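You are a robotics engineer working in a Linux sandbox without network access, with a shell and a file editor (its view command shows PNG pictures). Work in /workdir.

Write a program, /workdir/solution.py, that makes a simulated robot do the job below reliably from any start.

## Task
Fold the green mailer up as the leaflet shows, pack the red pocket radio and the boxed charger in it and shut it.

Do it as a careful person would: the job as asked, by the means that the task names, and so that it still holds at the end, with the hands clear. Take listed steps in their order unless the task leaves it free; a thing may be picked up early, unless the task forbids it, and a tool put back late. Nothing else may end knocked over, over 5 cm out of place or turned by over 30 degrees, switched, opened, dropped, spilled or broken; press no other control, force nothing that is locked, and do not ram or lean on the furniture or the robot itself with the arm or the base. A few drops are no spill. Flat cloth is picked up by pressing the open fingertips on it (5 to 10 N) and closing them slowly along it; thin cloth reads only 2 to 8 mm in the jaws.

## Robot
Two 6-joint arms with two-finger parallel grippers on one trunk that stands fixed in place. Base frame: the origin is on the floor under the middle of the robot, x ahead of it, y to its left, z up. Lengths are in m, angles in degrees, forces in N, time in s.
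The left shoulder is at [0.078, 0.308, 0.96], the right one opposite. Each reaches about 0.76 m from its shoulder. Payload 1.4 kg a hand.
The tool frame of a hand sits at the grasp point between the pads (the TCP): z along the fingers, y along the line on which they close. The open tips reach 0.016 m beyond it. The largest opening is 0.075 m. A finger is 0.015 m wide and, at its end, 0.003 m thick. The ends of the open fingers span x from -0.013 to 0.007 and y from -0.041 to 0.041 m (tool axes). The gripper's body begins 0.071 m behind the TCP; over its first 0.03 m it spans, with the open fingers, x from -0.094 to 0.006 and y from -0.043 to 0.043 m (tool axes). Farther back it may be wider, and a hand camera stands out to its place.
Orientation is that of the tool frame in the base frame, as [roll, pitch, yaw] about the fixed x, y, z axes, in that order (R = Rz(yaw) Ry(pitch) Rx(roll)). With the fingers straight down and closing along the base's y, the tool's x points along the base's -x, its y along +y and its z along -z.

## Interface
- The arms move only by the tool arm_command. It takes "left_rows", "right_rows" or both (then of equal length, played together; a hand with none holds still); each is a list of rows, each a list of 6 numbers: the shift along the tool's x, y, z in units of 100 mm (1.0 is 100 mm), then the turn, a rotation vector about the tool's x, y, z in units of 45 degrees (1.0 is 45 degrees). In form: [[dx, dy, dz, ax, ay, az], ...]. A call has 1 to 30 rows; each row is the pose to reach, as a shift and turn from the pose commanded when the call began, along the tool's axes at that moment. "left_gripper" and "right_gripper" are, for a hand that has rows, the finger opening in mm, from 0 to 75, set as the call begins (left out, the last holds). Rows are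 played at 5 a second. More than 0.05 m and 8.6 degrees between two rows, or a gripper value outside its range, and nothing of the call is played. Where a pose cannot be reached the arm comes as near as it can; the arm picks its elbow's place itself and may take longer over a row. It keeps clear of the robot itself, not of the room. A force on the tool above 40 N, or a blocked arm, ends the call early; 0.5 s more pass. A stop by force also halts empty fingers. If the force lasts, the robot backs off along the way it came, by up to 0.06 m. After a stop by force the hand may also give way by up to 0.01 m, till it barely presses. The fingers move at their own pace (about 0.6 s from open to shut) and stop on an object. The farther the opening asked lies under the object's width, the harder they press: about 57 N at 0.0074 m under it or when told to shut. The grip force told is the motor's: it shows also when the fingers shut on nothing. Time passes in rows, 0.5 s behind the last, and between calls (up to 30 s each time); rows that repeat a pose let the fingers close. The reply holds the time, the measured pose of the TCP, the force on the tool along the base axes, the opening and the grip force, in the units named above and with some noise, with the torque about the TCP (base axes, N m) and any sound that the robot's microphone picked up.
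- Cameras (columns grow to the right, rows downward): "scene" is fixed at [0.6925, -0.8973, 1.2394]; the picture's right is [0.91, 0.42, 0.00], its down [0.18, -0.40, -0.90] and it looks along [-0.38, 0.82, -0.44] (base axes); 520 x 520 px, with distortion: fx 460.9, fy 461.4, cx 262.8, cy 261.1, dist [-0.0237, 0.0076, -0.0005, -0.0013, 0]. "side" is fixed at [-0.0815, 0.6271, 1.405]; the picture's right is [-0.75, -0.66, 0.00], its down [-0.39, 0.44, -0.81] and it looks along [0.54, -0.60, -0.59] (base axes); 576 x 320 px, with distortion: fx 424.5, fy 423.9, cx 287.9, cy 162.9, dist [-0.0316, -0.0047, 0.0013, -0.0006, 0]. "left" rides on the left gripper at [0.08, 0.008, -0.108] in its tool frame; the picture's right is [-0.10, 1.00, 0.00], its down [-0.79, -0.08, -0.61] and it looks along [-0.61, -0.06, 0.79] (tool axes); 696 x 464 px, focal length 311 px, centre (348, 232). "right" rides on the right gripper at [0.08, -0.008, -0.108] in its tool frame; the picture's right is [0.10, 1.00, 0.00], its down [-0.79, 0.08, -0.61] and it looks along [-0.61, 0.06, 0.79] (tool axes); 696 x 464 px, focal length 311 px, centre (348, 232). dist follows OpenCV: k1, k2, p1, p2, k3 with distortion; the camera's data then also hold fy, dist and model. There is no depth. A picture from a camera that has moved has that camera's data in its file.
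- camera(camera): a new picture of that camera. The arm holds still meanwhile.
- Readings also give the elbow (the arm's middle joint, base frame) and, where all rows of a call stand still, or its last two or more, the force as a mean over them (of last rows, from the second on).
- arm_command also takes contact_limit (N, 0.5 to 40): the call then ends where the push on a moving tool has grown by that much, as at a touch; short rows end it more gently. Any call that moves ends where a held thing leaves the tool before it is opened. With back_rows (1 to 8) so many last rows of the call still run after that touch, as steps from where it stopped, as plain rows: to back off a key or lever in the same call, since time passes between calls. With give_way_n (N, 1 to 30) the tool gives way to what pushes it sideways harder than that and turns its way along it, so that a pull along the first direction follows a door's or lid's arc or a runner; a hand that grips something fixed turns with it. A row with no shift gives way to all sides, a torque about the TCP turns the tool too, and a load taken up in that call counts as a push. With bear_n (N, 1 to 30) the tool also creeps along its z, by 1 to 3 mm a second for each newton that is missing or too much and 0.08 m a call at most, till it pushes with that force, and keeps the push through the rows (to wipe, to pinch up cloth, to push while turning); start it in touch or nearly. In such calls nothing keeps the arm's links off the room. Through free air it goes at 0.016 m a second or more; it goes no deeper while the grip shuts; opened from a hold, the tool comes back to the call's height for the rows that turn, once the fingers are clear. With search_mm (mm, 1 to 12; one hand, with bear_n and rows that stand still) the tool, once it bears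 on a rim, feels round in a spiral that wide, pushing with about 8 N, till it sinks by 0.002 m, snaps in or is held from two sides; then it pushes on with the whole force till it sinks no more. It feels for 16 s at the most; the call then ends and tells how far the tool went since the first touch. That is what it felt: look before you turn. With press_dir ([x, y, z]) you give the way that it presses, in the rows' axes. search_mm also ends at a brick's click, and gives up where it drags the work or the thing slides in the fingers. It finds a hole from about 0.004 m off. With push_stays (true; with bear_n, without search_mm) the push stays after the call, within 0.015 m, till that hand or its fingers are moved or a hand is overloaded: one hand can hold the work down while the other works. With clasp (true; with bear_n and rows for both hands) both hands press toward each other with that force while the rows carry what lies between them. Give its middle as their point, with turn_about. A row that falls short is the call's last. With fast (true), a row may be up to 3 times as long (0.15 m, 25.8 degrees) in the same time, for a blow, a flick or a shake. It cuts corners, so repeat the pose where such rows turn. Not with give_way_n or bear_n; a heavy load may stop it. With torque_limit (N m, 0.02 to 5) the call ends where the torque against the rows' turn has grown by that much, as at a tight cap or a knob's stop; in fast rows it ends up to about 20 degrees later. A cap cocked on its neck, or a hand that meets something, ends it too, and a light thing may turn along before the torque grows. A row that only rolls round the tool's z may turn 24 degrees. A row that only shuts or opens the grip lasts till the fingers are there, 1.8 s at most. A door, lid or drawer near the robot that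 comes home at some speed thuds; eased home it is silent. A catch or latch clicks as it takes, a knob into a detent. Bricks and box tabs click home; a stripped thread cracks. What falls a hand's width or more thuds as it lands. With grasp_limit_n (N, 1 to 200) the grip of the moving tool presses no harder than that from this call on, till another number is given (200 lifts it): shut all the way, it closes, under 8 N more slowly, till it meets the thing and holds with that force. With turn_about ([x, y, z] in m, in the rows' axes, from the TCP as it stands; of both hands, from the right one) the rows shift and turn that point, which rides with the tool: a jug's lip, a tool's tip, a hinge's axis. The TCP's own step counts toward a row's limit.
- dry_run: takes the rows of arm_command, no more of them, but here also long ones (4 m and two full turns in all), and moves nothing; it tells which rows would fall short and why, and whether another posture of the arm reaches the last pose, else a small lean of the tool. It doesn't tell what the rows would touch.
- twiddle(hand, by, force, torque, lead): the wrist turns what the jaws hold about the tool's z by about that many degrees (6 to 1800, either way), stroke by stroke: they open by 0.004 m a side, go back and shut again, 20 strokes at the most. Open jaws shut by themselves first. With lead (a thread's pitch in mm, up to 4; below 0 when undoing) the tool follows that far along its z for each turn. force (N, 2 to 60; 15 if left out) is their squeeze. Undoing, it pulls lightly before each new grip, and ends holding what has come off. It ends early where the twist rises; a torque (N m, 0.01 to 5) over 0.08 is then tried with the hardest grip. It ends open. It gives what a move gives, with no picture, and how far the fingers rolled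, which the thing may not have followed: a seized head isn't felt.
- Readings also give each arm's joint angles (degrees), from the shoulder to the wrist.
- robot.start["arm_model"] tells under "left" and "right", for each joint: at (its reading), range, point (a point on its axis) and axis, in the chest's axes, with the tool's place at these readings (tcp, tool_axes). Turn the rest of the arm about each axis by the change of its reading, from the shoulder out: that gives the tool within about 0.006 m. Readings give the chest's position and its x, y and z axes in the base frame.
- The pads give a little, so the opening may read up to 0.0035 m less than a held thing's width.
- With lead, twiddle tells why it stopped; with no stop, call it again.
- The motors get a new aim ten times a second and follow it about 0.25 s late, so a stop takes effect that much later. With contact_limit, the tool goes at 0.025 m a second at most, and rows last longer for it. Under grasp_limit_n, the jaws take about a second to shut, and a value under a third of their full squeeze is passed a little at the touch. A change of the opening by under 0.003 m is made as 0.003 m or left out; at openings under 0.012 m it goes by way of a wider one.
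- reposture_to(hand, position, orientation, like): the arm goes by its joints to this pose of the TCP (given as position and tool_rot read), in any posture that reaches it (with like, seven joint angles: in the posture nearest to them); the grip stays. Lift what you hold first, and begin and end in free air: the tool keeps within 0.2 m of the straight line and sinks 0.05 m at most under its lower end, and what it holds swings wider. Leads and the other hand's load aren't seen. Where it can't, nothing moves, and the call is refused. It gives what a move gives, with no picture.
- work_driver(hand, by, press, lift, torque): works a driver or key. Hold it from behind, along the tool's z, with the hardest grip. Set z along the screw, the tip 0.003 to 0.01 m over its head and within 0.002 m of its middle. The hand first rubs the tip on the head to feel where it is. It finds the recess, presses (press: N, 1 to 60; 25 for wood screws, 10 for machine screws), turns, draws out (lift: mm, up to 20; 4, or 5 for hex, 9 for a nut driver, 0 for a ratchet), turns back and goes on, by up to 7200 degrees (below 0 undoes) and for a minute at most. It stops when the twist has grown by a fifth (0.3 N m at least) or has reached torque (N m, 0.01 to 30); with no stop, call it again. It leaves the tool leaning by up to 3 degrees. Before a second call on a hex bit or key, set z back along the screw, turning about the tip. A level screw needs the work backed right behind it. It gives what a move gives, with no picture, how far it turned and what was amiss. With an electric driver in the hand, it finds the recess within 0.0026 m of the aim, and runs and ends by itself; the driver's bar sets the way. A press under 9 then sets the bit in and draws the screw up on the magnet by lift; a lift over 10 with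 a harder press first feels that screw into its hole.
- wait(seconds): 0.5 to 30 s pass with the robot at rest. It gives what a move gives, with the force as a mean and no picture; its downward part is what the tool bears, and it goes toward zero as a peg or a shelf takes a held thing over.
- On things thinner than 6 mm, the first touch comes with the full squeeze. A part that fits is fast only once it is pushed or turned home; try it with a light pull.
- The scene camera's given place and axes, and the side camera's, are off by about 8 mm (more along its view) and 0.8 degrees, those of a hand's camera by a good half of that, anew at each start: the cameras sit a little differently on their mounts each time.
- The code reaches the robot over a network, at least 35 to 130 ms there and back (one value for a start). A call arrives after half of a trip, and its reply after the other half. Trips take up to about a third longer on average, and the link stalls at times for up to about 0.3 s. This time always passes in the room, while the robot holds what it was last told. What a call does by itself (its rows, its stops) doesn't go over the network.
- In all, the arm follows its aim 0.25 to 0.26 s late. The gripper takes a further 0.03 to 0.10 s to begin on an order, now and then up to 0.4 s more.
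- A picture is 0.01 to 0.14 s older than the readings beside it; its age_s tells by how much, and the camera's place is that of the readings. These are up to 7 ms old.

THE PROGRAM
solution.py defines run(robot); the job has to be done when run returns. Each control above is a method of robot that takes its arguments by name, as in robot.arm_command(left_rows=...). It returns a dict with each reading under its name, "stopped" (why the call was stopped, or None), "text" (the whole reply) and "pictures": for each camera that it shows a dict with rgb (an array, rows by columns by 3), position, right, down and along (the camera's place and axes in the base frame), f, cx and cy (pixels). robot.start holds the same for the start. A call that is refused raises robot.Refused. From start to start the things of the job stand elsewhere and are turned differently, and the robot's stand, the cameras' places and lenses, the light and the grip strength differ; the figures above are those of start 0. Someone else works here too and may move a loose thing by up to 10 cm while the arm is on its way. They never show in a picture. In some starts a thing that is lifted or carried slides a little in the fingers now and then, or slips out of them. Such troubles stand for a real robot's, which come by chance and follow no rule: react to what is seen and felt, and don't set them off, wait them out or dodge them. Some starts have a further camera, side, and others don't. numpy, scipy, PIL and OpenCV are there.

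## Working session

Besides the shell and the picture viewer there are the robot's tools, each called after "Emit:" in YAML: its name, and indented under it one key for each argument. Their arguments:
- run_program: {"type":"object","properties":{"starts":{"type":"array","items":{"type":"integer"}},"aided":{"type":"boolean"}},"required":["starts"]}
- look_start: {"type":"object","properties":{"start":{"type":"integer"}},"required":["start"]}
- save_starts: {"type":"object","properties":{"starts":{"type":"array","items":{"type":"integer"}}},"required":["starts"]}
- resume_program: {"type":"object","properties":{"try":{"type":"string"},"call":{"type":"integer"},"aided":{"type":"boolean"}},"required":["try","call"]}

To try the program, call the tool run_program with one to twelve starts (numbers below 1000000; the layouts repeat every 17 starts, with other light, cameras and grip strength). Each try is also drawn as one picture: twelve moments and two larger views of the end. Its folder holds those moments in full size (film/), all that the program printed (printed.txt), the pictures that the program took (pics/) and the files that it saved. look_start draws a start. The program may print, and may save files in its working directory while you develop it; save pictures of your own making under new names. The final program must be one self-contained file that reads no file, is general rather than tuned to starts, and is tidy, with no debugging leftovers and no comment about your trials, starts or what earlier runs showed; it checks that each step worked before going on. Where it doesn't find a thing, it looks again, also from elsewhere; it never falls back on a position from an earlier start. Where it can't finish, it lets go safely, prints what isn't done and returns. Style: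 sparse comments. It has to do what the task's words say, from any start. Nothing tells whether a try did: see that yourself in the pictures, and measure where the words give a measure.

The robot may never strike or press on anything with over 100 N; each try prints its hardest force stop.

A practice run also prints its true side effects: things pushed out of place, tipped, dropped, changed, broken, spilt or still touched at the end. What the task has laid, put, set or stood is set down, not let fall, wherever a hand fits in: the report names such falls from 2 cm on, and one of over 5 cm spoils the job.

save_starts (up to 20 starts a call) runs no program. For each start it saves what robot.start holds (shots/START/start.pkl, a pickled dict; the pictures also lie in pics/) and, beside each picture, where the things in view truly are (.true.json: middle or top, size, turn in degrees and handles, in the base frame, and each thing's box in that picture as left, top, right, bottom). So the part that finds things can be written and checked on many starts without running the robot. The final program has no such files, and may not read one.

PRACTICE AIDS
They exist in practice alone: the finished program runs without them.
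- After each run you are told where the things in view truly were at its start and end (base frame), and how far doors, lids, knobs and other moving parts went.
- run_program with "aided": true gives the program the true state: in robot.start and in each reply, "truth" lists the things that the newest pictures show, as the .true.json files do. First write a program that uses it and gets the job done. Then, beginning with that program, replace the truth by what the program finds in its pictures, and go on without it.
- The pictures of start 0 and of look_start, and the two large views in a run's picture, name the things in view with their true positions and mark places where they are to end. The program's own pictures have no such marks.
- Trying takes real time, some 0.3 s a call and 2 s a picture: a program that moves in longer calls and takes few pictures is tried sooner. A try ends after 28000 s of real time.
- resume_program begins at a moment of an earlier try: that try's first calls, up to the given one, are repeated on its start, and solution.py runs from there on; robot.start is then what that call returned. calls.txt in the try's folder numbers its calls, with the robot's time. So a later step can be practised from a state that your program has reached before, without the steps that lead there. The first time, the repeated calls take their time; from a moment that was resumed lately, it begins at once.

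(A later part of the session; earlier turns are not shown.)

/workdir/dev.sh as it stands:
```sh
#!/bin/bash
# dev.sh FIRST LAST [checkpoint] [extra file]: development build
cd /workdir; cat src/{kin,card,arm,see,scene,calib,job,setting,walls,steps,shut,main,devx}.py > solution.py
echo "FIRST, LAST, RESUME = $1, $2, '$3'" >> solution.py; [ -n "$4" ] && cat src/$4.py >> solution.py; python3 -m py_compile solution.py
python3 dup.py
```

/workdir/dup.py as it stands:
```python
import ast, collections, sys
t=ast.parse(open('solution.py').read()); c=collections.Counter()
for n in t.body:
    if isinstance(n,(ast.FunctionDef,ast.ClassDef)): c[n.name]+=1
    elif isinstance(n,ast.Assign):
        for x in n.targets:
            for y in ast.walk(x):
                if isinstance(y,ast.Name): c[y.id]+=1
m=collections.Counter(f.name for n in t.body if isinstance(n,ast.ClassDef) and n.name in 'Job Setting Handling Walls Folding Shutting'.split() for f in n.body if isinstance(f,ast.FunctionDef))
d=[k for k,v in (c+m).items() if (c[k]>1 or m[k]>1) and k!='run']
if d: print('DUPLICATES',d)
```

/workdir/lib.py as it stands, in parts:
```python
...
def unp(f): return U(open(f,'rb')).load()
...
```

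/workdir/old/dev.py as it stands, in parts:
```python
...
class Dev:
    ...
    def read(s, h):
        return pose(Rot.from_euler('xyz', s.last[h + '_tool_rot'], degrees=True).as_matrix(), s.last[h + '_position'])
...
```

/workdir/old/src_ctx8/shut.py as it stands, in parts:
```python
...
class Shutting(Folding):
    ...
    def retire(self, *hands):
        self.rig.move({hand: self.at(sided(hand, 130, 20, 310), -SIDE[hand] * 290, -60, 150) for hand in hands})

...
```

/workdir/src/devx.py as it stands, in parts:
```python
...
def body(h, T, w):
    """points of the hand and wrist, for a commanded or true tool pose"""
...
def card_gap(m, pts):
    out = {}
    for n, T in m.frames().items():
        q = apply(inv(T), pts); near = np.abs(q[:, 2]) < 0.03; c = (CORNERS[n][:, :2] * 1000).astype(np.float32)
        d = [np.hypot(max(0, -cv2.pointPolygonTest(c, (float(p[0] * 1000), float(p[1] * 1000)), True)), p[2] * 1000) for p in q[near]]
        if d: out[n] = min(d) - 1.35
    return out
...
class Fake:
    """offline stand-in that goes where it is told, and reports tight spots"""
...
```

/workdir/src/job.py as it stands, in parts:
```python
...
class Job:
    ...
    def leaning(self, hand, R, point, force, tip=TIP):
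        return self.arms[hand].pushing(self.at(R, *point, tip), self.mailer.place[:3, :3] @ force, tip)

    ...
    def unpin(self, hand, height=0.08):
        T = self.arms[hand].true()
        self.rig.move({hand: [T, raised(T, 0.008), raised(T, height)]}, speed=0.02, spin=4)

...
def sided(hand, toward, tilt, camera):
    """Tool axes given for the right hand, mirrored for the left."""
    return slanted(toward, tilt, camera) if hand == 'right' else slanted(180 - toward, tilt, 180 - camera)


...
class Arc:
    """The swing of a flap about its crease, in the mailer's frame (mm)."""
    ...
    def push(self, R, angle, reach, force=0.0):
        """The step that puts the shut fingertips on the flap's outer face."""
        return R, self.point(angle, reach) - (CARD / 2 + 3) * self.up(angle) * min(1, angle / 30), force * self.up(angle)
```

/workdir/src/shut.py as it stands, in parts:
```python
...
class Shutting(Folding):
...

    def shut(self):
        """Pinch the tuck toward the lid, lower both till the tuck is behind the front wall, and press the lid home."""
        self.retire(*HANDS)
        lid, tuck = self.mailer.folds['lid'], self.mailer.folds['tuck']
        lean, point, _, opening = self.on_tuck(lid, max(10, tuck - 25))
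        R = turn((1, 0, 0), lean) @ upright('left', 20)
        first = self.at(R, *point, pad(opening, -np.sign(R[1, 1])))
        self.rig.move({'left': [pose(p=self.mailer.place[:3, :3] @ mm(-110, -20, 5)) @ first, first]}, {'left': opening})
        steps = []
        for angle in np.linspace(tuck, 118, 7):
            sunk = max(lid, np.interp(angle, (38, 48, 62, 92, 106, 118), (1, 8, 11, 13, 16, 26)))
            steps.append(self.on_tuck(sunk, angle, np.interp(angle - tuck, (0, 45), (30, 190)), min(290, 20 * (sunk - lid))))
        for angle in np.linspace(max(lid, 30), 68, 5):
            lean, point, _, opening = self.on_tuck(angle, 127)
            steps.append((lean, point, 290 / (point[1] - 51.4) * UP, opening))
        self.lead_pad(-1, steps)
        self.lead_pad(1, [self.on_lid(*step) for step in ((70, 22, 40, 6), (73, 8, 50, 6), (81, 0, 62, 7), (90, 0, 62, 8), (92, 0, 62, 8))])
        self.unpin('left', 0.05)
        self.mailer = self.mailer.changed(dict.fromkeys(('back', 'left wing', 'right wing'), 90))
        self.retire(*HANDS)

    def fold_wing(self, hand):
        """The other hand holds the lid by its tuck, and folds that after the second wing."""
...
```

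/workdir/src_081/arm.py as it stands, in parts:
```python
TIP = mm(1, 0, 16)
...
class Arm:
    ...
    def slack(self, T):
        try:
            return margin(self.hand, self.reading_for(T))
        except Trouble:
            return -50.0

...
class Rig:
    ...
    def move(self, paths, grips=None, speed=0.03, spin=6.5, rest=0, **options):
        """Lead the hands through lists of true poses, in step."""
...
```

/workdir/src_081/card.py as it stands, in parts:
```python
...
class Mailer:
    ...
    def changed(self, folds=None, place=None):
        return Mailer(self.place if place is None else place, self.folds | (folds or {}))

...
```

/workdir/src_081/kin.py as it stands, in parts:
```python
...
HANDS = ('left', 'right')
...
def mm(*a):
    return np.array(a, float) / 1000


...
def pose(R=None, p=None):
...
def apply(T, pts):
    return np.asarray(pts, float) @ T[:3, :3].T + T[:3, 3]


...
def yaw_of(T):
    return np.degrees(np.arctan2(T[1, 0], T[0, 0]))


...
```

```bash
cd /workdir && cat src/steps.py src/walls.py
```

```text
def sideways(hand, tilt, lean):
    """Tool axes for a side wall: closing across it, tilted in toward the box and leaning away from the lid."""
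    return sided(hand, 180, tilt, 270) @ turn((0, 1, 0), -lean)


class Folding(Walls):
    def ear(self, hand, wall):
        s, name = -SIDE[hand], f'{hand} {wall} ear'
        if wall == 'back':
            start = 166 if hand == 'right' else 150
            way, holds = 1, [(start, 50, start + 92), (150, 50, 242), (140, 48, 230), (125, 45, 215)]
        else:
            way, holds = -1, [(176, 52, 267), (169, 52, 261), (165, 52, 258), (163, 51, 256)]

        def step(angle, force):
            *hold, y = [np.interp(angle, (0, 35, 90, 140), column) for column in (*zip(*holds), (60, 64, 70, 64))]
            point, normal = self.spot(name, {name: angle}, s * 127, way * y)
            return sided(hand, *hold), np.maximum(point - 6 * normal, (-np.inf, -np.inf, 8)), force * normal

        R, behind = step(0, 0)[0], 80 + 25 / np.tan(np.radians(max(45, self.mailer.folds[wall])))
        aside = self.at(R, s * 170, way * 55, 85)
        self.rig.move({hand: [aside, self.at(R, s * 157, way * behind, 35), self.at(R, s * 153, way * behind, 15)]}, {hand: 0})
        self.rig.move({hand: [self.at(R, s * x, way * behind, 9) for x in (150, 126)]}, speed=0.012)
        self.sweep(hand, [step(*a) for a in ((0, 2), (20, 3), (40, 2.5), (65, 2), (90, 2), (115, 2), (140, 2))])
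        self.rig.move({hand: self.leaning(hand, *step(160, 1.5))}, speed=0.008, rest=1)
        self.mailer = self.mailer.changed({name: 85})
        self.rig.move({hand: [self.leaning(hand, *step(angle, 0)) for angle in (140, 115, 90, 60)] + [aside]}, speed=0.02)

    def press_up(self, hand, wall):
        """Stand a wall up again that has been leant back."""
        s = -SIDE[hand]
        arc = Arc(s * 82, 51.4, 90) if wall == 'back' else Arc(s * 65, -51.4, -90)
        R = sided(hand, 182, 60, 272) if wall == 'back' else sided(hand, 135, 34, 325)
        aside = pose(p=self.mailer.place[:3, :3] @ mm(s * 90, 0, 20))
        first = self.leaning(hand, *arc.push(R, 42, 42))
        self.rig.move({hand: [aside @ first, first]}, {hand: 0})
        self.rig.move({hand: [self.leaning(hand, *arc.push(R, a, 38, f)) for a, f in ((70, 1), (92, 4))]}, speed=0.008, rest=2)
        self.rig.move({hand: [first, aside @ first]}, speed=0.02)

    def side(self, hand):
        s, outward = -SIDE[hand], 90 + 90 * SIDE[hand]
        self.pin_base(other(hand))
        if self.spot(f'{hand} inner', {}, s * 214, 0)[0][2] < 14:
            self.lift_edge(hand, Arc(s * 154.5, -22, outward), 59.5, sideways(hand, 7, 5),
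                           ((0, 10, 0), (8, 10, 1.3), (16, 10, 1.5), (24, 9, 1.5), (34, 7.5, 1), (48, 6, 0)))
        self.crease_top(hand)
        self.stand_by(other(hand))

    def side_bent(self, hand):
        self.check_place(doubts={f'{hand} outer': 12, f'{hand} top': 20, f'{hand} inner': 5})
        outer, top = (self.mailer.folds[f'{hand} {part}'] for part in ('outer', 'top'))
        if outer > 18 and outer + top > 62:
            return True
        self.retire(*HANDS)
        return False

    def crease_top(self, hand):
        """Clamp the inner wall and the strip beside it, and fold the outer wall's top crease over the fingertips."""
        s = -SIDE[hand]
        arc = Arc(s * 93.2, -30, 90 + 90 * SIDE[hand])
        R = sideways(hand, 57, 15)
        lower = pad(40, -np.sign(R[2, 1]))
        self.rig.move({hand: [self.at(R, s * 232, -30, z, lower) for z in (40, 4)]}, {hand: 40})
        self.rig.move({hand: [self.at(R, s * x, -30, z, lower) for x, z in ((185, 4), (160, 12))]}, speed=0.012)
        self.sweep(hand, [(R, arc.point(a, 59) - 1.5 * arc.up(a), 2 * arc.up(a)) for a in (22, 30)], lower)
        for opening in (24, 10):
            self.rig.move({hand: self.leaning(hand, R, arc.point(30, 59) - 1.5 * arc.up(30), 2 * arc.up(30), pad(opening, np.sign(lower[1])))},
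                          {hand: opening}, speed=0.004)
        self.sweep(hand, [(R, arc.point(31, 59), 1.5 * arc.up(31))] * 2)
        self.clamp(hand, 40)

        def held(outer, wall, force):
            R = sideways(hand, 90 - wall, 15)
            return self.leaning(hand, R, arc.point(outer, 58) + 2.5 * arc.out((outer + wall) / 2 + 45), force * arc.up(outer))

        self.stand_by(other(hand))
        self.rig.move({hand: [held(*p) for p in ((28, 50, -1), (22, 70, -2.5), (13, 96, -3), (5, 121, -3.5))]}, speed=0.008, spin=5, rest=2)
        self.rig.move({hand: [held(8, 100, -1), held(12, 75, 0)]}, speed=0.008, spin=5)
        self.pin_base(other(hand))
        self.rig.move({hand: [held(*p) for p in ((25, 80, 2.5), (45, 90, 3.5), (62, 102, 4.5))]}, speed=0.008, spin=5, rest=2)
        self.rig.move({hand: [held(50, 97, 1), held(38, 90, 0)]}, speed=0.008, spin=5)
        self.mailer = self.mailer.changed({f'{hand} outer': 30, f'{hand} top': 53})
        self.rig.move({}, {hand: 30}, rest=2)
        self.rig.move({hand: held(38, 90, 0) @ pose(p=mm(0, 0, -80))})

    def hold_walls(self, hand):
        """Draw the front and back walls upright by the two ears on this hand's side, and keep them so."""
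        toward = np.clip(86 - yaw_of(self.mailer.place), 172, 183)
        s, edge, R = -SIDE[hand], mm(-28, 0, -8), sided(hand, toward, 46, toward)
        self.rig.move({hand: [self.at(R, s * 125, -12, 120, edge)]}, {hand: 50})
        self.rig.move({hand: [self.at(R, s * 98, -1, 68, edge)]}, {hand: 73})
        point = vec(s * 98, 2, 57)
        point = point + self.sweep(hand, [(R, point + 6 * UP, np.zeros(3))] * 2, edge)
        for opening, force in ((73, 4), (73, 9), (73, 13), (63, 13), (52, 13)):
            self.rig.move({hand: self.leaning(hand, R, point, -force * UP, edge)}, {hand: opening}, speed=0.01, rest=2)
            twist = rotvec((inv(self.mailer.place) @ self.arms[hand].true())[:3, :3] @ R.T)[0]
            R = turn((1, 0, 0), np.degrees(twist)) @ R

    def roll(self, hand):
        """With one finger behind the outer wall, roll the inner wall over the ears with the other and pinch it home."""
        s, lead, clicks = -SIDE[hand], np.zeros(3), self.rig.clicks

        def jaws(tilt, lean, opening, x, z, push=0.0, down=0.0):
            R = sideways(hand, tilt, lean)
            point, tip = vec(s * (x + max(0, -tilt) * (58 - z) / 57), -12, z), pad(opening, np.sign(s * R[0, 1]))
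            return point, tip, self.leaning(hand, R, point + lead, vec(-s * push, 0, -down), tip)

        def go(steps, opening, force, rest=2):
            self.rig.move({hand: [jaws(*step)[2] for step in steps]}, {hand: opening}, speed=0.008, spin=3, rest=rest, grasp_limit_n=force)

        def follow(*steps):
            for step in steps:
                go([step], step[2], 30)
                point, tip, _ = jaws(*step)
                lag = point - self.tip_at(hand, tip)
                lead[:] = np.clip(lead + 0.6 * lag, -6, 6)
                log(self, f'roll {step} lag {lag.round()} F {np.round(self.rig.reply.get(hand + "_mean force", 0))}')  #D
            return lag

        self.rig.move({hand: [jaws(30, 10, 48, 235, 90)[2], jaws(55, 10, 48, 222, 24)[2]]}, {hand: 48})
        follow((55, 12, 48, 165, 24, 1), (54, 14, 48, 134, 26, 2), (46, 18, 48, 110, 31, 3))
        # The inner wall jams on the ears unless the outer one is upright before it goes down.
        for push in (5, 8, 11):
            if follow((43, 20, 48, 94.5, 32, push), (28, 22, 48, 94.5, 26, push - 1, 3.5))[2] > -6:
                break
        follow((19, 24, 40, 94.5, 23, 2, 3.5), (8, 26, 33, 94.5, 19, 1, 3))
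        for opening in (30, 17, 30, 17):
            go([(-8 if opening > 20 else -2, 26, opening, 94.5, 18, 0, 1.5)], opening, 30)
            closing = [(tilt, 26, width, 94.5, 19) for tilt, width in ((-8, 22), (-5, 18), (-2, 13), (1, 9.5)) if width < opening]
            for force in (15, 22, 32):
                go(closing, 0, force, 5)
                closing = closing[-1:]
                if self.rig.width(hand) < 12:
                    go([(-2, 26, 9.5, 94.5, 12, 0, 4)], 0, force, 5)
                    go([(0, 26, 9, 94.5, 12)], 9, force, 6)
                    break
            tab(self, hand, f'opened {opening} pinched {force}')  #D
            if self.rig.clicks > clicks:
                break
        self.mailer = self.mailer.changed({f'{hand} {part}': 90 for part in ('outer', 'top', 'inner', 'front ear', 'back ear')})
        self.rig.move({hand: self.at(sideways(hand, 0, 26), s * 90, -12, 14)}, {hand: 36}, rest=1, grasp_limit_n=200)
        self.rig.move({hand: [self.at(sideways(hand, 0, lean), s * 90, -14, z) for lean, z in ((26, 20), (16, 82))]}, speed=0.02)

    def seat(self, hand):
        """Lay the side of the shut fingers on the rolled wall's top and press."""
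        s, R = -SIDE[hand], sideways(hand, 68, 10)
        flank = mm(-8, -9 * np.sign(R[2, 1]), -4)
        self.rig.move({hand: [self.at(sideways(hand, 30, 10), s * 110, -14, 100), self.at(R, s * 88, -12, 75, flank)]}, {hand: 0}, grasp_limit_n=200)
        self.rig.move({hand: [self.leaning(hand, R, vec(s * 88, -12, 60), -f * UP, flank) for f in (1, 14)]}, speed=0.012, spin=4, rest=1)
        rub = [self.leaning(hand, R, vec(s * 88, -12, 60), vec(f, 0, -17), flank) for f in (0, 4, -4, 4, -4, 4, -4, 0)]
        self.rig.move({hand: rub}, speed=0.012, spin=4, rest=3)

    def pin_base(self, hand):
        self.pin(hand, sided(other(hand), 52, 27, 280), -SIDE[hand] * 33, -12, 20, above=80)

    def stand_by(self, hand):
        self.unpin(hand, max(0.01, 0.08 - self.tip_at(hand)[2] / 1000))
        self.rig.move({hand: self.at(sided(other(hand), 40, 33, 280), -SIDE[hand] * 70, -20, 90)})

    def retire(self, *hands):
        self.rig.move({hand: BENCH @ with_tip(sided(hand, 130, 20, 310), mm(-SIDE[hand] * 290, -60, 150)) for hand in hands})

    def with_base_pinned(self, hand, step, *walls):
        self.retire(*HANDS)
        self.pin_base(other(hand))
        for wall in walls:
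            step(hand, wall)
        self.stand_by(other(hand))

    def stand_at(self, least, doubt):
        self.check_place(doubts={'front': 8, 'back': 8} | dict.fromkeys(least, doubt), view=self.flank_view)
        return all(self.mailer.folds[name] >= angle for name, angle in least.items())

    def fold_ears(self):
        for hand, wall in product(HANDS, ('back', 'front')):
            name = f'{hand} {wall} ear'
            self.repeat(lambda: self.with_base_pinned(hand, self.ear, wall), lambda: self.stand_at({name: 55}, 45), f'the {name} does not stay folded in')
            self.mailer = self.mailer.changed({name: 85})
            if gap(self.home, BENCH)[1] > 1:
                self.work_at(BENCH)
        self.repeat(lambda: self.with_base_pinned('right', self.press_up, 'front', 'back'), lambda: self.stand_at({'front': 68, 'back': 68}, 10),
                    'the front and back walls lean too far out')

    def lock(self, hand):
        if hand == 'left':
            self.hold_walls('right')
            self.roll('left')
            self.unpin('right', 0.05)
            self.rig.move({'right': self.at(slanted(174, 40, 174), 130, -30, 120)})
            self.seat('left')
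        else:
            self.seat('left')
            self.roll('right')
            self.seat('right')
            self.stand_by('right')
        self.stand_by('left')

    def locked(self, hand, clicks):
        """A tab that has clicked home holds its wall up."""
        parts = [f'{hand} {part}' for part in ('outer', 'top', 'inner')]
        self.check_place(doubts=dict.fromkeys(parts, 3 if self.rig.clicks > clicks else 20) | {'front': 5, 'back': 5})
        return self.rig.clicks > clicks and self.mailer.folds[parts[0]] > 80

    def lock_side(self, hand):
        self.retire(*HANDS)
        self.repeat(lambda: self.side(hand), lambda: self.side_bent(hand), f'the {hand} side wall does not bend')
        stage(self, f'{hand}_bent')  #D
        clicks = self.rig.clicks
        self.repeat(lambda: self.lock(hand), lambda: self.locked(hand, clicks), f'the {hand} side wall does not lock')


class Walls(Handling):
    """The front and back walls are folded with the lid to the robot's right: the left hand is at the front, the right at the lid."""
    FRONT, BACK = Arc(20, -51.4, -90), Arc(0, 51.4, 90)

    def under(self, hand, angle, reach, tilt, force=0.0):
        arc = self.FRONT if hand == 'left' else self.BACK
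        return self.leaning(hand, *arc.push(slanted(arc.inward, tilt, 0), angle, reach, force))

    def stand_off(self, inside=False):
        """Hold both hands clear, the right one behind the lid or over the base."""
        right = self.at(slanted(180, 15, 0), 40, -40, 110) if inside else self.at(slanted(-90, 22, 0), 10, 215, 170)
        self.travel({'left': self.at(slanted(105, 24, 0), 5, -185, 135), 'right': right}, 75)

    def break_creases(self):
        """Bend the blank at the back wall's foot, then at the front wall's, so that fingers fit under both."""
        self.pin('right', slanted(-90, 45, 0), 20, 75, 20)
        if self.mailer.folds['back'] < 6:
            self.lift_edge('left', Arc(20, 51.4, -90), 160.8, slanted(90, 5, 0),
                           ((0, 10, 0), (7, 10.1, 0), (15, 10.3, -0.2), (24, 10.1, -1.8), (33, 9.7, -3.3), (44, 9.1, -5)))
        self.rig.move({'left': [self.at(slanted(90, 30, 0), 20, -135, 70), self.under('left', 6, 85, 58)]}, {'left': 0})
        self.rig.move({'left': [self.under('left', 4, reach, 58) for reach in (70, 46)]}, speed=0.015)
        self.unpin('right', 0.06)
        self.pin('right', slanted(-90, 30, 0), 20, 5, 20, above=70)
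        self.rig.move({'left': [self.under('left', angle, 48, 58, force) for angle, force in ((15, 5), (30, 6), (45, 5))]}, speed=0.008, rest=1)
        self.rig.move({'left': [self.under('left', 20, 48, 58), self.under('left', 15, 80, 58), self.at(slanted(90, 56, 0), 0, -110, 60)]})
        self.unpin('right', 0.10)
        self.mailer = self.mailer.changed({'front': 18, 'base': 10, 'back': 0})

    def back_wall(self):
        go = lambda *steps, speed=0.008: self.rig.move({'right': [self.under('right', *step) for step in steps]}, speed=speed, rest=1)
        self.pin('left', slanted(90, 55, 0), 0, -25, 18, above=45)
        low = np.clip(self.mailer.folds['back'] - 9, 4, 8)
        self.rig.move({'right': [self.at(slanted(-90, 30, 0), 0, 275, 140), self.under('right', low + 3, 245, 58)]}, {'right': 0})
        go((low, 228, 58), (low, 185, 58), speed=0.03)
        go((15, 180, 65, 1), (30, 150, 72, 1.5), (45, 100, 70, 2.5), speed=0.012)
        go((60, 60, 62, 4), (75, 46, 55, 5), (90, 46, 45, 5))
        go((110, 46, 30, 5), (135, 46, 20, 5))
        T = self.arms['left'].true()
        self.rig.move({'left': [T, raised(T, 0.005), self.at(slanted(90, 55, 0), 0, -110, 32), self.at(slanted(90, 50, 0), 0, -200, 50)]})
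        for step in ((148, 45, 10, 10), (155, 45, 5, 15), (158, 45, 5, 20)):
            go(step)
        go((145, 46, 10, 5), (120, 46, 25, 2), (90, 46, 45), (60, 60, 50), (50, 150, 35), speed=0.02)
        self.mailer = self.mailer.changed({'back': 80, 'left back ear': -8, 'right back ear': -8})

    def front_wall(self):
        over, R = slanted(180, 22, 0), slanted(90, 57, 0)
        self.rig.move({'right': [self.at(over, 0, 150 if self.tip_at('right')[1] > 60 else -15, 235), self.at(over, -20, -15, 235)]})
        self.pin('right', slanted(240, 10, 0), -22, 10, 20, above=150)
        self.rig.move({'left': [self.at(slanted(90, 45, 0), 22, -135, 50), self.under('left', 6, 80, 58)]}, {'left': 0})
        self.rig.move({'left': self.under('left', 6, 46, 58)}, speed=0.015)
        self.sweep('left', [self.FRONT.push(R, angle, 48, min(6, angle / 7)) for angle in (20, 35, 50, 65, 80, 95, 110, 122, 134)])
        self.sweep('left', [self.FRONT.push(R, angle, 48, force) for angle, force in ((143, 10), (148, 15), (150, 16))])
        self.rig.move({'left': [self.under('left', *step) for step in ((135, 46, 52, 3), (100, 46, 55, 1), (60, 55, 50), (55, 120, 40))]}, speed=0.02)
        self.unpin('right', 0.10)
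        self.mailer = self.mailer.changed({'front': 80, 'left front ear': -8, 'right front ear': -8})

    def carry(self, way):
        """Draw the mailer over the table by its front wall."""
        point, _ = self.spot('front', {}, 30, -79)
        R = turn((1, 0, 0), 90 - self.mailer.folds['front']) @ slanted(180, 18, 0)
        self.travel({'right': self.at(R, *(point - 70 * R[:, 2])), 'left': PARKED['left']}, 30)
        self.rig.move({'right': self.at(R, *point)}, speed=0.02)
        self.clamp('right', 20)
        grip = inv(self.mailer.place) @ self.arms['right'].true()
        self.rig.move({'right': [place @ grip for place in way]}, spin=5, rest=2)
        place = self.arms['right'].true() @ inv(grip)
        self.mailer = self.mailer.changed(place=on_table(*place[:2, 3], yaw_of(place)))
        self.rig.move({}, {'right': 30}, rest=3, grasp_limit_n=200)
        self.rig.move({'right': self.at(R, *(point - 70 * R[:, 2]))})

    def walls_reach(self, least, doubt, inside=False):
        self.stand_off(inside)
        doubts = {'base': 6, 'lid': 6} | dict.fromkeys(least, doubt)
        if not self.observe(doubts):
            self.overlook(doubts)
            self.stand_off(inside)
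        self.mailer = self.mailer.changed({'base': 0, 'back': self.mailer.folds['base'] + self.mailer.folds['back']})
        return all(self.mailer.folds[name] >= angle for name, angle in least.items())

    def stand_walls(self):
        self.stand_off()
        self.repeat(self.break_creases, lambda: self.walls_reach({'front': 8, 'back': 6}, 10), 'the creases of the front and back walls do not bend')
        self.repeat(self.back_wall, lambda: self.walls_reach({'back': 68}, 20), 'the back wall does not stay up')
        self.repeat(self.front_wall, lambda: self.walls_reach({'front': 66}, 20, True), 'the front wall does not stay up')
        self.attempt(lambda: self.carry(self.turning_way()))
        self.check_place(0.015, 5)

    def work_at(self, place):
        self.home = place
        self.check_place(0.012, 4)

    def check_place(self, shift=0.025, angle=7, **viewpoint):
        """Look at the mailer, and draw it back to its working place if it has strayed."""
        for _ in range(4):
            self.overlook(**viewpoint)
            if np.all(np.less(gap(self.mailer.place, self.home), (shift, angle))):
                return
            turned = abs(wrap(yaw_of(self.mailer.place) - yaw_of(self.home))) > 45
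            way = self.turning_way()[3:] if turned else [blend(self.mailer.place, self.home, s) for s in (0.33, 0.67, 1)]
            self.attempt(lambda: self.carry(way))
        raise Trouble('the mailer cannot be brought to where both hands reach it')
```

```bash
cd /workdir && cat t53.py && cat src/arm.py && ls runs | tail -20
```

```text
exec(open('/workdir/t30.py').read().split("for spec in")[0])
for lid,tuck in ((1,39),(50,60),(33,62)):
    job,n=unp('runs/081_start41/ck_9.pkl'); job.rig.robot=Fake(job); job.mailer=job.mailer.changed({'lid':lid,'tuck':tuck}); print('==',lid,tuck)
    job.rig.robot.card=0
    job.shut()
    print([ (round(l),p.round().tolist(),round(w)) for l,p,f,w in [job.on_tuck(max(lid, np.interp(a, (38, 48, 62, 92, 106, 118), (1, 8, 11, 13, 16, 26))),a,0) for a in np.linspace(tuck,118,7)]+[job.on_tuck(a,127,0) for a in (30,68)]])


TIP = mm(1, 0, 16)
STIFFNESS = np.radians(vec(78, 78, 78, 15, 15, 15))
FLEX = vec(0.03, 0.04, 0.05, 0.35, 0.45, 0.1)
FRICTION_LAG = vec(0.1, 0.3, 0.3, 0.2, 0.2, 0.2)


class Trouble(Exception):
    """The job can't go on."""


class Mishap(Trouble):
    """A step went wrong and may be tried again."""


def weight_torques(hand, q):
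    T, lines = forward(hand, q)
    p = [point for point, _ in lines]
    masses = [(0.8, (p[1] + p[2]) / 2, 1), (0.4, p[2], 1), (0.6, (p[2] + p[3]) / 2, 2), (0.4, p[3], 2),
              (0.4, p[4], 3), (0.9, apply(T, mm(-40, 0, -90)), 5)]
    out = np.zeros(6)
    for j, (point, axis) in enumerate(lines):
        lever = sum(m * (c - point) for m, c, last in masses if last >= j)
        out[j] = 9.8 * (lever[0] * axis[1] - lever[1] * axis[0])
    return out


def camera_pose(picture):
    u, _, vt = np.linalg.svd(np.c_[picture['right'], picture['down'], picture['along']])
    return pose(u @ vt, picture['position'])


def tool_pose(reply, hand):
    return pose(Rot.from_euler('xyz', reply[hand + '_tool_rot'], degrees=True).as_matrix(), reply[hand + '_position'])


class Arm:
    """Translates between the poses that the motors read and the true ones."""

    def __init__(self, hand, start):
        self.hand = hand
        self.offsets, self.flex, self.base = np.zeros(6), FLEX.copy(), np.eye(4)
        self.drift = np.zeros(6)
        self.sent = self.wanted = self.read = tool_pose(start, hand)
        self.stated_mount = inv(self.read) @ camera_pose(start['pictures'][hand])
        self.mount = self.stated_mount
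        self.opening, self.unsettled = 75.0, False

    def true(self, read=None):
        q = inverse(self.hand, self.read if read is None else read)
        load = STIFFNESS * (q - inverse(self.hand, self.wanted)) if read is None else 0.0
        return self.base @ forward(self.hand, q + self.offsets + self.flex * (weight_torques(self.hand, q) + load))[0]

    def lag(self):
        """The most that a joint reads off its aim, in degrees."""
        return np.abs(inverse(self.hand, self.read) - inverse(self.hand, self.wanted)).max()

    def aim(self):
        return self.true(self.wanted)

    def reading_for(self, T):
        q = inverse(self.hand, inv(self.base) @ T)
        if q is None:
            raise Trouble(f'the {self.hand} hand cannot reach so far')
        q = q - self.offsets
        return forward(self.hand, q - self.flex * weight_torques(self.hand, q))[0]

    def slack(self, T):
        try:
            return margin(self.hand, self.reading_for(T))
        except Trouble:
            return -50.0

    def leant_in(self, T):
        """The pose, leant about the fingertips if the wrist can't get so far."""
        if self.slack(T) > -50:
            return T
        tip = apply(T, TIP)
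        axis = unit(np.cross(T[:3, 2], tip - (0.06, 0.3 * SIDE[self.hand], 1.03)))
        for angle in range(2, 21, 2):
            if self.slack(leant := about(tip, axis, angle) @ T) > 2:
                return leant
        raise Trouble(f'the {self.hand} hand cannot reach so far')

    def pushing(self, T, force, point=TIP):
        """The aim that makes the soft arm exert a force with the tool at T."""
        q = inverse(self.hand, inv(self.base) @ self.leant_in(T))
        tool, lines = forward(self.hand, q)
        torques = np.array([np.cross(axis, apply(tool, point) - c) @ force for c, axis in lines])
        return self.base @ forward(self.hand, q + torques * (1 / STIFFNESS + FLEX))[0]

    def ahead_of_friction(self, before, after):
        """The command that brings the readings to a pose in spite of the joints' friction."""
        q0, q1 = inverse(self.hand, before), inverse(self.hand, after)
        if q0 is None or q1 is None:
            raise Trouble(f'the {self.hand} hand cannot reach so far')
        self.drift = np.clip(self.drift + 2.0 * (q1 - q0), -FRICTION_LAG, FRICTION_LAG)
        return forward(self.hand, np.clip(q1 + self.drift, *(JOINT_RANGE + (0.5, -0.5)).T))[0]


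class Rig:
    def __init__(self, robot):
        self.robot, self.reply = robot, robot.start
        self.clicks, self.lost_at, self.mending = 0, None, False
        self.arms = {hand: Arm(hand, robot.start) for hand in HANDS}

    def take(self, reply):
        self.reply = reply
        self.clicks += 'heard: click' in reply['text']
        for hand, arm in self.arms.items():
            arm.read = tool_pose(reply, hand)

    def settle(self, hand):
        """Make the pose that the controller holds a known one."""
        arm = self.arms[hand]
        angles = Rot.from_matrix(arm.read[:3, :3]).as_euler('xyz', degrees=True)
        arm.sent = arm.wanted = arm.read
        arm.drift = np.zeros(6)
        try:
            self.take(self.robot.reposture_to(hand=hand, position=arm.read[:3, 3].tolist(), orientation=angles.tolist(),
                                              like=list(self.reply[hand + '_joint angles'])))
            arm.unsettled = False
        except self.robot.Refused:
            arm.unsettled = True

    def move(self, paths, grips=None, speed=0.03, spin=6.5, rest=0, **options):
        """Lead the hands through lists of true poses, in step."""
        grips = grips or {}
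        paths = {hand: [path] if isinstance(path, np.ndarray) else list(path) for hand, path in paths.items()}
        count = max([len(path) for path in paths.values()], default=1)
        legs = {}
        for hand in sorted({*paths, *grips}):
            arm = self.arms[hand]
            stops = [arm.wanted] + [arm.reading_for(arm.leant_in(T)) for T in paths.get(hand, [])]
            legs[hand] = stops + stops[-1:] * (count + 1 - len(stops))
        rows = {hand: [] for hand in legs}
        for i in range(count):
            size = np.max([gap(stops[i], stops[i + 1]) for stops in legs.values()], 0)
            n = max(1, int(np.ceil(max(size[0] / speed, size[1] / spin) - 1e-6)))
            for hand, stops in legs.items():
                rows[hand] += [blend(stops[i], stops[i + 1], (k + 1) / n) for k in range(n)]
        for hand in rows:
            rows[hand] += rows[hand][-1:] * rest
        for i in range(0, len(next(iter(rows.values()))), 30):
            stopped = self.play({hand: r[i:i + 30] for hand, r in rows.items()}, grips, options)
            if stopped and 'left the tool' not in stopped:
                raise Mishap(stopped)
            if stopped:
                self.lost_at = {hand: arm.true() for hand, arm in self.arms.items()}
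                row = re.search(r'row (\d+)', stopped)
                done = i + (int(row[1]) - 1 if row else 29)
                left = {hand: [self.arms[hand].true(T) for T in r[done:] or r[-1:]] for hand, r in rows.items()}
                return self.move(left, grips, speed + 0.001, spin + 0.1, **options)

    def play(self, rows, grips, options):
        """Send one call; gives the reason if it was stopped."""
        call, sent = {}, {}
        for hand, poses in rows.items():
            arm = self.arms[hand]
            commands = [arm.ahead_of_friction(a, b) for a, b in zip([arm.wanted] + poses, poses)]
            steps = [inv(arm.sent) @ T for T in commands]
            call[hand + '_rows'] = [[*(10 * T[:3, 3]), *(np.degrees(rotvec(T)) / 45)] for T in steps]
            sent[hand] = commands[-1]
            if hand in grips:
                call[hand + '_gripper'] = arm.opening = float(grips[hand])
        self.take(self.robot.arm_command(**call, **options))
        stopped = self.reply['stopped']
        for hand, T in sent.items():
            self.arms[hand].sent, self.arms[hand].wanted = T, rows[hand][-1]
        trace(self, rows)  #D
        short = [hand for hand in rows if f'{hand} hand out of reach' in self.reply['text']]
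        astray = HANDS if stopped else [hand for hand in rows if short or self.arms[hand].unsettled]
        self.mend(astray, [hand for hand in astray if hand not in (rows if stopped else short)])
        return stopped

    def mend(self, astray, resuming):
        """Settle hands whose commanded pose is in doubt, and take some of them back to their aims."""
        aims = {hand: self.arms[hand].aim() for hand in resuming}
        for hand in astray:
            self.settle(hand)
        if aims and not self.mending:
            try:
                self.mending = True
                self.move(aims, speed=0.02, spin=4, rest=1)
            finally:
                self.mending = False

    def width(self, hand):
        return 1000 * self.reply[hand + '_grip_width']

    def look(self, camera):
        picture = self.robot.camera(camera=camera)['pictures'][camera]
        view = View(picture, camera)
        if camera in self.arms:
            view.tool = view.pose @ inv(self.arms[camera].stated_mount)
            self.locate(view)
        return view

    def locate(self, view):
        arm = self.arms[view.camera]
        view.pose = arm.true(view.tool) @ arm.mount
080_start41
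080_start42
080_start44
080_start48
081_start35
081_start37
081_start38
081_start39
081_start40
081_start41
081_start43
081_start44
081_start45
081_start46
081_start49
081_start50
082_start41
083_start40
084_start41
085_start41
```

```bash
cd /workdir && python3 - <<'E'
s=open('src/shut.py').read()
s=s.replace('''    def shut(self):
        """Pinch the tuck toward the lid, lower both till the tuck is behind the front wall, and press the lid home."""
        self.retire(*HANDS)
        lid, tuck = self.mailer.folds['lid'], self.mailer.folds['tuck']
''','''    def backstop(self, *shifts):
        """Lead the right hand's fingertips through places behind the back wall."""
        T = self.leaning('right', *Arc(12, 51.4, 90).push(sided('right', 205, 55, 295), 90, 28))
        self.rig.move({'right': [pose(p=self.mailer.place[:3, :3] @ mm(*shift)) @ T for shift in shifts]}, {'right': 0}, speed=0.02, rest=1)

    def shut(self):
        """Pinch the tuck toward the lid, lower both till the tuck is behind the front wall, and press the lid home."""
        self.retire(*HANDS)
        lid, tuck = self.mailer.folds['lid'], self.mailer.folds['tuck']
        if lid > 20:
            self.backstop((150, 40, 40), (0, 25, 0), (0, 5, 0), (0, 0, 0))
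''')
s=s.replace('''        self.unpin('left', 0.05)
        self.mailer = self.mailer.changed(dict.fromkeys(('back', 'left wing', 'right wing'), 90))
''','''        self.unpin('left', 0.05)
        if lid > 20:
            self.backstop((0, 25, 0), (150, 40, 40))
        self.mailer = self.mailer.changed(dict.fromkeys(('back', 'left wing', 'right wing'), 90))
''')
open('src/shut.py','w').write(s)
E
./dev.sh -1 0 081_start41/ck_9.pkl y3; python3 t53.py; cat t30.py | head -20
```

```text
DUPLICATES ['Shutting']
== 1 39
  #21 retire<shut {'l:tuck': 0}
[(12, [0.0, 27.0, 191.0], 49), (8, [0.0, 5.0, 180.0], 51), (4, [0.0, -4.0, 170.0], 52), (0, [0.0, -8.0, 160.0], 52), (0, [0.0, -9.0, 150.0], 50), (0, [0.0, -10.0, 139.0], 45), (0, [0.0, -17.0, 120.0], 40), (4, [0.0, -16.0, 112.0], 37), (42, [0.0, -34.0, 59.0], 37)]
== 50 60
  #2 backstop<shut {'rjoint': 1}
  #22 backstop<shut {'rjoint': 1}
[(5, [0.0, -62.0, 114.0], 66), (2, [0.0, -60.0, 108.0], 71), (0, [0.0, -57.0, 102.0], 74), (4, [0.0, -52.0, 97.0], 67), (9, [0.0, -48.0, 93.0], 59), (14, [0.0, -42.0, 89.0], 51), (19, [0.0, -36.0, 87.0], 42), (4, [0.0, -16.0, 112.0], 37), (42, [0.0, -34.0, 59.0], 37)]
== 33 62
  #2 backstop<shut {'rjoint': 1}
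  #22 backstop<shut {'rjoint': 1}
  #23 retire<shut {'l:lid': -1, 'l:tuck': -1}
[(5, [0.0, -41.0, 144.0], 57), (2, [0.0, -41.0, 137.0], 59), (0, [0.0, -39.0, 131.0], 59), (0, [0.0, -37.0, 125.0], 57), (0, [0.0, -33.0, 120.0], 54), (0, [0.0, -29.0, 115.0], 49), (2, [0.0, -24.0, 111.0], 42), (4, [0.0, -16.0, 112.0], 37), (42, [0.0, -34.0, 59.0], 37)]
# t30.py RUN c,y ... : tight spots of the later stages with the box at (c, y)
exec(open('/workdir/lib.py').read())
import io,contextlib,ast
DRY=1
src=open('/workdir/src/devx.py').read(); src=src[src.index('class Fake'):src.index('def offline')].replace("- .13) * 1000, 20)","- .13) * 1000, 36)").replace("leaflet_gap(P), 25)","leaflet_gap(P), 30)")
exec(src)
def log(*a,**k): pass
tab=stage=log
_push,_true,TAB=Arm.pushing,Arm.true,{}
key=lambda T: tuple((T[:3,3]*1e5).round())
def pushing(s,T,f,p=TIP):
    A=_push(s,T,f,p); TAB[key(s.reading_for(A))]=T; return A
Arm.pushing=pushing
Arm.true=lambda s,read=None: TAB[key(s.wanted)] if read is None and key(s.wanted) in TAB else _true(s,s.wanted if read is None else read)
Job.clamp=lambda s,h,f: s.rig.move({}, {h: 2})
Job.lift_edge=lambda s,h,arc,reach,R,st: s.rig.move({h: [s.at(R,*(arc.point(0,reach+10)+z*UP),pad(46, np.sign(R[:, 1] @ arc.out(0)))) for z in (40,0)]},{h:46})
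leaflet_gap=lambda P: 1000*job.stand.clearance(P).min()
for spec in sys.argv[2:]:
    job,n=unp(f'runs/{sys.argv[1]}/ck_4.pkl'); v=list(map(float,spec.split(',')))+[-90]
    if os.environ.get('LAY'): job.stand.place=pickle.load(open(f'tmp/lay{os.environ["LAY"]}.pkl','rb'))[1]
```

```bash
cd /workdir && cat > t55.py <<'E'
exec(open('/workdir/t30.py').read().split("for spec in")[0])
job,n=unp('runs/081_start41/ck_9.pkl'); job.rig.robot=Fake(job)
print(job.mailer.place[:3,3], yaw_of(job.mailer.place))
for toward in (185,190,195,200,205):
  for tilt in (40,50,60):
    o=[]
    for cam in (0,45,90,135,180,270):
        T=job.leaning('right',*Arc(12,51.4,90).push(sided('right',toward,tilt,toward+cam),90,28))
        m=job.mailer.changed({'lid':50,'tuck':60})
        g=card_gap(m,body('right',T,0)[:][np.linalg.norm(body('right',T,0)-apply(T,TIP),axis=1)>0.03])
        o.append((cam,round(min(job.arms['right'].slack(pose(p=job.mailer.place[:3,:3]@mm(*s))@T) for s in ((0,0,0),(0,25,0),(150,40,40)))),round(min(g.values(),default=99))))
    print(toward,tilt,o)
E
python3 t55.py
```

```text
[ 0.36 -0.03  0.74] -88.41726680782963
185 40 [(0, 15, -1), (45, 31, -1), (90, 29, 0), (135, 32, -1), (180, 25, -1), (270, -52, -1)]
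185 50 [(0, 17, -1), (45, 27, -1), (90, 25, 0), (135, 28, -1), (180, 18, -1), (270, -44, -1)]
185 60 [(0, 17, -1), (45, 19, -1), (90, 17, 0), (135, 21, -1), (180, 9, -1), (270, -45, -1)]
190 40 [(0, 22, -1), (45, 24, -1), (90, 22, 1), (135, 26, -1), (180, 18, -1), (270, -50, -1)]Traceback (most recent call last):
  File "/workdir/t55.py", line 8, in <module>
    T=job.leaning('right',*Arc(12,51.4,90).push(sided('right',toward,tilt,toward+cam),90,28))
  File "<string>", line 79, in leaning
  File "<string>", line 12, in pushing
  File "<string>", line 88, in pushing
  File "<string>", line 84, in leant_in
Trouble: the right hand cannot reach so far
```

```bash
cd /workdir && cat > t55.py <<'E'
exec(open('/workdir/t30.py').read().split("for spec in")[0])
job,n=unp('runs/081_start41/ck_9.pkl'); job.rig.robot=Fake(job)
for toward in (190,195,200,205):
  for tilt in (35,45,55,62):
    o=[]
    for cam in (60,90,120):
      try:
        T=job.leaning('right',*Arc(18,51.4,90).push(sided('right',toward,tilt,toward+cam),90,28))
        B=body('right',T,0); B=B[np.linalg.norm(B-apply(T,TIP),axis=1)>0.03]
        g={}
        for lid in (25,50,90):
            for k,v in card_gap(job.mailer.changed({'lid':lid,'tuck':60}),B).items(): g[k]=min(g.get(k,99),v)
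        k=min(g,key=g.get)
        o.append((cam,round(min(job.arms['right'].slack(pose(p=job.mailer.place[:3,:3]@mm(*s))@T) for s in ((0,0,0),(0,25,0),(150,40,40)))),k,round(g[k])))
      except Trouble: o.append(None)
    print(toward,tilt,o)
E
python3 t55.py
```

```text
190 35 [(60, 25, 'back', -1), (90, 24, 'lid', 1), (120, 26, 'lid', -1)]
190 45 [(60, 19, 'back', -1), (90, 19, 'back', 2), (120, 21, 'lid', -1)]
190 55 [(60, 10, 'right outer', -1), (90, 10, 'back', 2), (120, 12, 'back', -1)]
190 62 [(60, 1, 'back', 0), (90, 0, 'back', 3), (120, 3, 'back', -1)]
195 35 [(60, 19, 'tuck', -1), (90, 18, 'lid', 2), (120, 20, 'back', -1)]
195 45 [(60, 11, 'back', 2), (90, 11, 'back', 3), (120, 13, 'back', 0)]
195 55 [(60, -1, 'back', 2), (90, -1, 'back', 4), (120, 2, 'back', 1)]
195 62 [(60, -50, 'back', 3), (90, -50, 'back', 5), (120, -10, 'back', 2)]
200 35 [(60, 12, 'tuck', -1), (90, 12, 'lid', 0), (120, 15, 'back', 0)]
200 45 [(60, 2, 'back', 4), (90, 2, 'back', 5), (120, 6, 'back', 2)]
200 55 [(60, -50, 'back', 5), (90, -50, 'back', 6), (120, -9, 'back', 3)]
200 62 [(60, -50, 'back', 6), (90, -50, 'back', 7), (120, -50, 'back', 4)]
205 35 [(60, 6, 'tuck', 0), (90, 6, 'back', 4), (120, 10, 'back', 2)]
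205 45 [(60, -50, 'back', 7), (90, -10, 'back', 6), (120, -2, 'back', 4)]
205 55 [(60, -50, 'back', 8), (90, -50, 'back', 8), (120, -50, 'back', 6)]
205 62 [(60, -50, 'back', 8), (90, -50, 'back', 9), (120, -50, 'back', 7)]
```

```bash
cd /workdir && sed -i "s/Arc(12, 51.4, 90).push(sided('right', 205, 55, 295), 90, 28)/Arc(18, 51.4, 90).push(sided('right', 193, 49, 283), 90, 28)/" src/shut.py && ./dev.sh -1 0 081_start41/ck_9.pkl y3; python3 t53.py | grep -v '^\['
```

```text
DUPLICATES ['Shutting']
== 1 39
  #21 retire<shut {'l:tuck': 0}
== 50 60
== 33 62
  #23 retire<shut {'l:lid': -1, 'l:tuck': -1}
```

Emit:
resume_program:
  try: "081_start41"
  call: 572
  aided: true

```text
start 41: the program ran to its end; ended at 1227 s after 121 calls; force stops 0; side effects: none; picture: runs/086_start41/film.png
truly, at the start (base frame, m): green mailer middle [0.309, -0.064, 0.741], turned 143.0 degrees; red pocket radio middle [0.282, -0.352, 0.749], turned -169.0 degrees; green mailer inside top [0.307, -0.067, 0.743], turned 143.0 degrees; boxed charger middle [0.287, 0.228, 0.748], turned 105.0 degrees; green mailer left back ear middle [0.352, -0.194, 0.741], turned to 0.0 degrees (shut 90.0, open 0.0); green mailer left lid wing middle [0.296, -0.253, 0.741], turned to 0.0 degrees (shut 90.0, open 0.0); green mailer left outer wall middle [0.408, -0.137, 0.741], turned to -0.0 degrees (shut 90.0, open 0.0); green mailer back wall middle [0.261, -0.128, 0.741], turned to -0.0 degrees (shut 90.0, open 0.0); green mailer left wall top middle [0.434, -0.156, 0.741], turned to -0.0 degrees (shut 90.0, open 0.0); green mailer lid middle [0.214, -0.192, 0.741], turned to -0.0 degrees (shut 90.0, open 0.0); green mailer left inner wall middle [0.459, -0.175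, 0.741], turned to -0.0 degrees (shut 90.0, open 0.0); green mailer right front ear middle [0.267, 0.067, 0.741], turned to -0.0 degrees (shut 90.0, open 0.0); green mailer tuck flap middle [0.169, -0.252, 0.741], turned to -0.0 degrees (shut 90.0, open 0.0); green mailer right outer wall middle [0.211, 0.01, 0.741], turned to -0.0 degrees (shut 90.0, open 0.0); green mailer right wall top middle [0.185, 0.029, 0.741], turned to -0.0 degrees (shut 90.0, open 0.0); green mailer left front ear middle [0.447, -0.068, 0.741], turned to -0.0 degrees (shut 90.0, open 0.0)
truly, at the end (base frame, m): green mailer left wall top middle [0.364, 0.063, 0.799], turned to 94.3 degrees (shut 90.0, open 0.0); green mailer right wall top middle [0.368, -0.118, 0.799], turned to 94.8 degrees (shut 90.0, open 0.0); green mailer left lid wing middle [0.366, 0.054, 0.776], turned to 92.4 degrees (shut 90.0, open 0.0); green mailer left outer wall middle [0.364, 0.066, 0.771], turned to 89.5 degrees (shut 90.0, open 0.0); green mailer left inner wall middle [0.364, 0.059, 0.771], turned to 85.0 degrees (shut 90.0, open 0.0); green mailer right lid wing middle [0.369, -0.108, 0.776], turned to 92.8 degrees (shut 90.0, open 0.0); green mailer right outer wall middle [0.368, -0.121, 0.771], turned to 89.6 degrees (shut 90.0, open 0.0); green mailer right inner wall middle [0.368, -0.114, 0.771], turned to 84.5 degrees (shut 90.0, open 0.0); green mailer lid middle [0.366, -0.027, 0.797], turned to 91.4 degrees (shut 90.0, open 0.0); green mailer front wall middle [0.314, -0.029, 0.77], turned to 89.2 degrees (shut 90.0, open 0.0); green mailer tuck flap middle [0.317, -0.028, 0.769], turned to 88.1 degrees (shut 90.0, open 0.0); green mailer back wall middle [0.417, -0.027, 0.771], turned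 to 91.2 degrees (shut 90.0, open 0.0); leaflet middle [0.527, 0.32, 0.873], turned -80.0 degrees
truly, parts that move: green mailer left back ear turns from 90 (shut) to 0 (open) degrees: 0 at the start, 0 to 0 on the way, 0 at the end; green mailer left lid wing turns from 90 (shut) to 0 (open) degrees: 0 at the start, 0 to 92.5 on the way, 92.4 at the end; green mailer left outer wall turns from 90 (shut) to 0 (open) degrees: -0 at the start, -0 to 89.6 on the way, 89.5 at the end; green mailer back wall turns from 90 (shut) to 0 (open) degrees: -0 at the start, -0 to 91.3 on the way, 91.2 at the end; green mailer left wall top turns from 90 (shut) to 0 (open) degrees: -0 at the start, -0 to 94.3 on the way, 94.3 at the end; green mailer lid turns from 90 (shut) to 0 (open) degrees: -0 at the start, -0 to 91.5 on the way, 91.4 at the end; green mailer left inner wall turns from 90 (shut) to 0 (open) degrees: -0 at the start, -0 to 85 on the way, 85 at the end; green mailer right front ear turns from 90 (shut) to 0 (open) degrees: -0 at the start, -0 to 89.4 on the way, 89.4 at the end
from 081_start41/ck_9.pkl
DONE 693 188
```

```bash
cd /workdir && cat runs/086_start41/log.txt | cut -c1-170
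```

```text
#572 --- shutting the lid t0
#577 w lean12 w49/48.8 grip0.2 err[-3.  1. -2.] lid 3 tuck 38 box [376. -29.] r[-50. 150.]
#580 w lean8 w51/51.7 grip0.1 err[-2. -2. -1.] lid 10 tuck 45 box [375. -29.] r[-50. 150.]
#583 w lean4 w52/51.7 grip0.1 err[-3. -2. -2.] lid 13 tuck 59 box [375. -29.] r[-50. 150.]
#586 w lean0 w52/51.7 grip0.5 err[-4. -2. -0.] lid 14 tuck 71 box [375. -29.] r[-50. 150.]
#589 w lean0 w50/49.0 grip0.1 err[-3. -2. -1.] lid 15 tuck 88 box [375. -29.] r[-50. 150.]
#592 w lean0 w45/46.0 grip0.3 err[-3. -1. -2.] lid 19 tuck 105 box [375. -29.] r[-50. 150.]
#595 w lean0 w40/40.3 grip0.8 err[-3.  2. -3.] lid 24 tuck 122 box [375. -29.] r[-50. 150.]
#598 w lean4 w37/35.5 grip2.2 err[-1.  3.  2.] lid 24 tuck 131 box [374. -30.] r[-50. 150.]
#601 w lean13 w37/35.5 grip2.1 err[-1.  3.  3.] lid 34 tuck 131 box [374. -30.] r[-50. 150.]
#604 w lean22 w37/35.5 grip2.5 err[-1.  2.  3.] lid 44 tuck 131 box [374. -30.] r[-50. 150.]
#607 w lean32 w37/35.5 grip2.7 err[-2.  1.  2.] lid 54 tuck 131 box [374. -30.] r[-50. 150.]
#613 w lean0 w0/12.3 grip0.1 err[-1.  1. -3.] lid 27 tuck 75 box [376. -30.] r[-50. 150.]
#616 w lean0 w0/1.0 grip0.2 err[-2.  4. -5.] lid 35 tuck 75 box [376. -30.] r[-50. 150.]
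#619 w lean0 w0/0.8 grip0.1 err[-2.  3. -7.] lid 53 tuck 75 box [375. -30.] r[-50. 150.]
#622 w lean0 w0/0.8 grip0.0 err[-1.  4. -2.] lid 64 tuck 75 box [372. -31.] r[-50. 150.]
#625 w lean0 w0/0.8 grip0.0 err[-2. -2. -4.] lid 82 tuck 70 box [367. -30.] r[-50. 150.]
#628 w lean0 w0/0.8 grip0.1 err[-2. -0.  2.] lid 84 tuck 63 box [367. -30.] r[-50. 150.]
#633 SEEN [354. -33.] -87 moved [-11.  -2.] 2 mis 0.833>0.020 err [-12.0, -2.0, -1] l=46/47 t=68/63
#639 w lean3 w66/66.3 grip0.0 err[-1.  5. -0.] lid 46 tuck 66 box [364. -31.] r[58. 31.]
#642 w lean0 w69/69.3 grip0.0 err[-1.  4. -1.] lid 47 tuck 75 box [364. -31.] r[58. 31.]
#645 w lean0 w69/69.3 grip0.4 err[-1.  4. -1.] lid 48 tuck 84 box [364. -31.] r[58. 31.]
#648 w lean3 w64/63.5 grip0.5 err[-1.  2. -2.] lid 49 tuck 92 box [364. -31.] r[58. 31.]
#651 w lean7 w57/57.8 grip0.9 err[-1.  2.  0.] lid 49 tuck 98 box [365. -31.] r[58. 31.]
#654 w lean11 w50/49.0 grip0.5 err[-1.  3.  1.] lid 49 tuck 107 box [366. -31.] r[59. 30.]
#657 w lean15 w42/43.2 grip0.8 err[-2.  1.  0.] lid 51 tuck 112 box [367. -31.] r[60. 30.]
#660 w lean20 w37/35.2 grip2.4 err[-0. -9. -7.] lid 58 tuck 115 box [367. -31.] r[60. 30.]
#663 w lean25 w37/35.2 grip2.6 err[-2. -7. -6.] lid 63 tuck 115 box [367. -31.] r[60. 30.]
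#666 w lean31 w37/35.7 grip2.2 err[-2. -7. -4.] lid 66 tuck 113 box [367. -31.] r[60. 30.]
#669 w lean36 w37/35.5 grip1.7 err[-3. -6. -6.] lid 72 tuck 112 box [367. -31.] r[60. 30.]
#672 w lean42 w37/35.5 grip1.8 err[-3. -4. -7.] lid 78 tuck 112 box [368. -31.] r[61. 30.]
#675 w lean22 w40/39.5 grip0.3 err[ -2.  -6. -12.] lid 81 tuck 98 box [367. -30.] r[60. 31.]
#678 w lean8 w50/49.8 grip0.5 err[ -7.  -3. -10.] lid 82 tuck 97 box [366. -28.] r[59. 31.]
#681 w lean0 w62/61.7 grip0.5 err[-8.  1. -8.] lid 86 tuck 93 box [366. -27.] r[59. 31.]
#684 w lean0 w62/61.7 grip0.0 err[-8.  2. -3.] lid 91 tuck 88 box [366. -27.] r[59. 31.]
#687 w lean0 w62/61.5 grip0.2 err[-8.  2. -1.] lid 92 tuck 88 box [366. -28.] r[59. 31.]
#693 SEEN [353. -31.] -89 moved [-1.  3.] -3 mis 0.184>0.021 err [-13.0, -3.0, 0] l=83/91 t=89/88
#693 ck 10 call 693
```

```bash
cd /workdir && ./dev.sh 0 9 && rm -rf src_087 && cp -r src src_087
```

```text
(no output)
```

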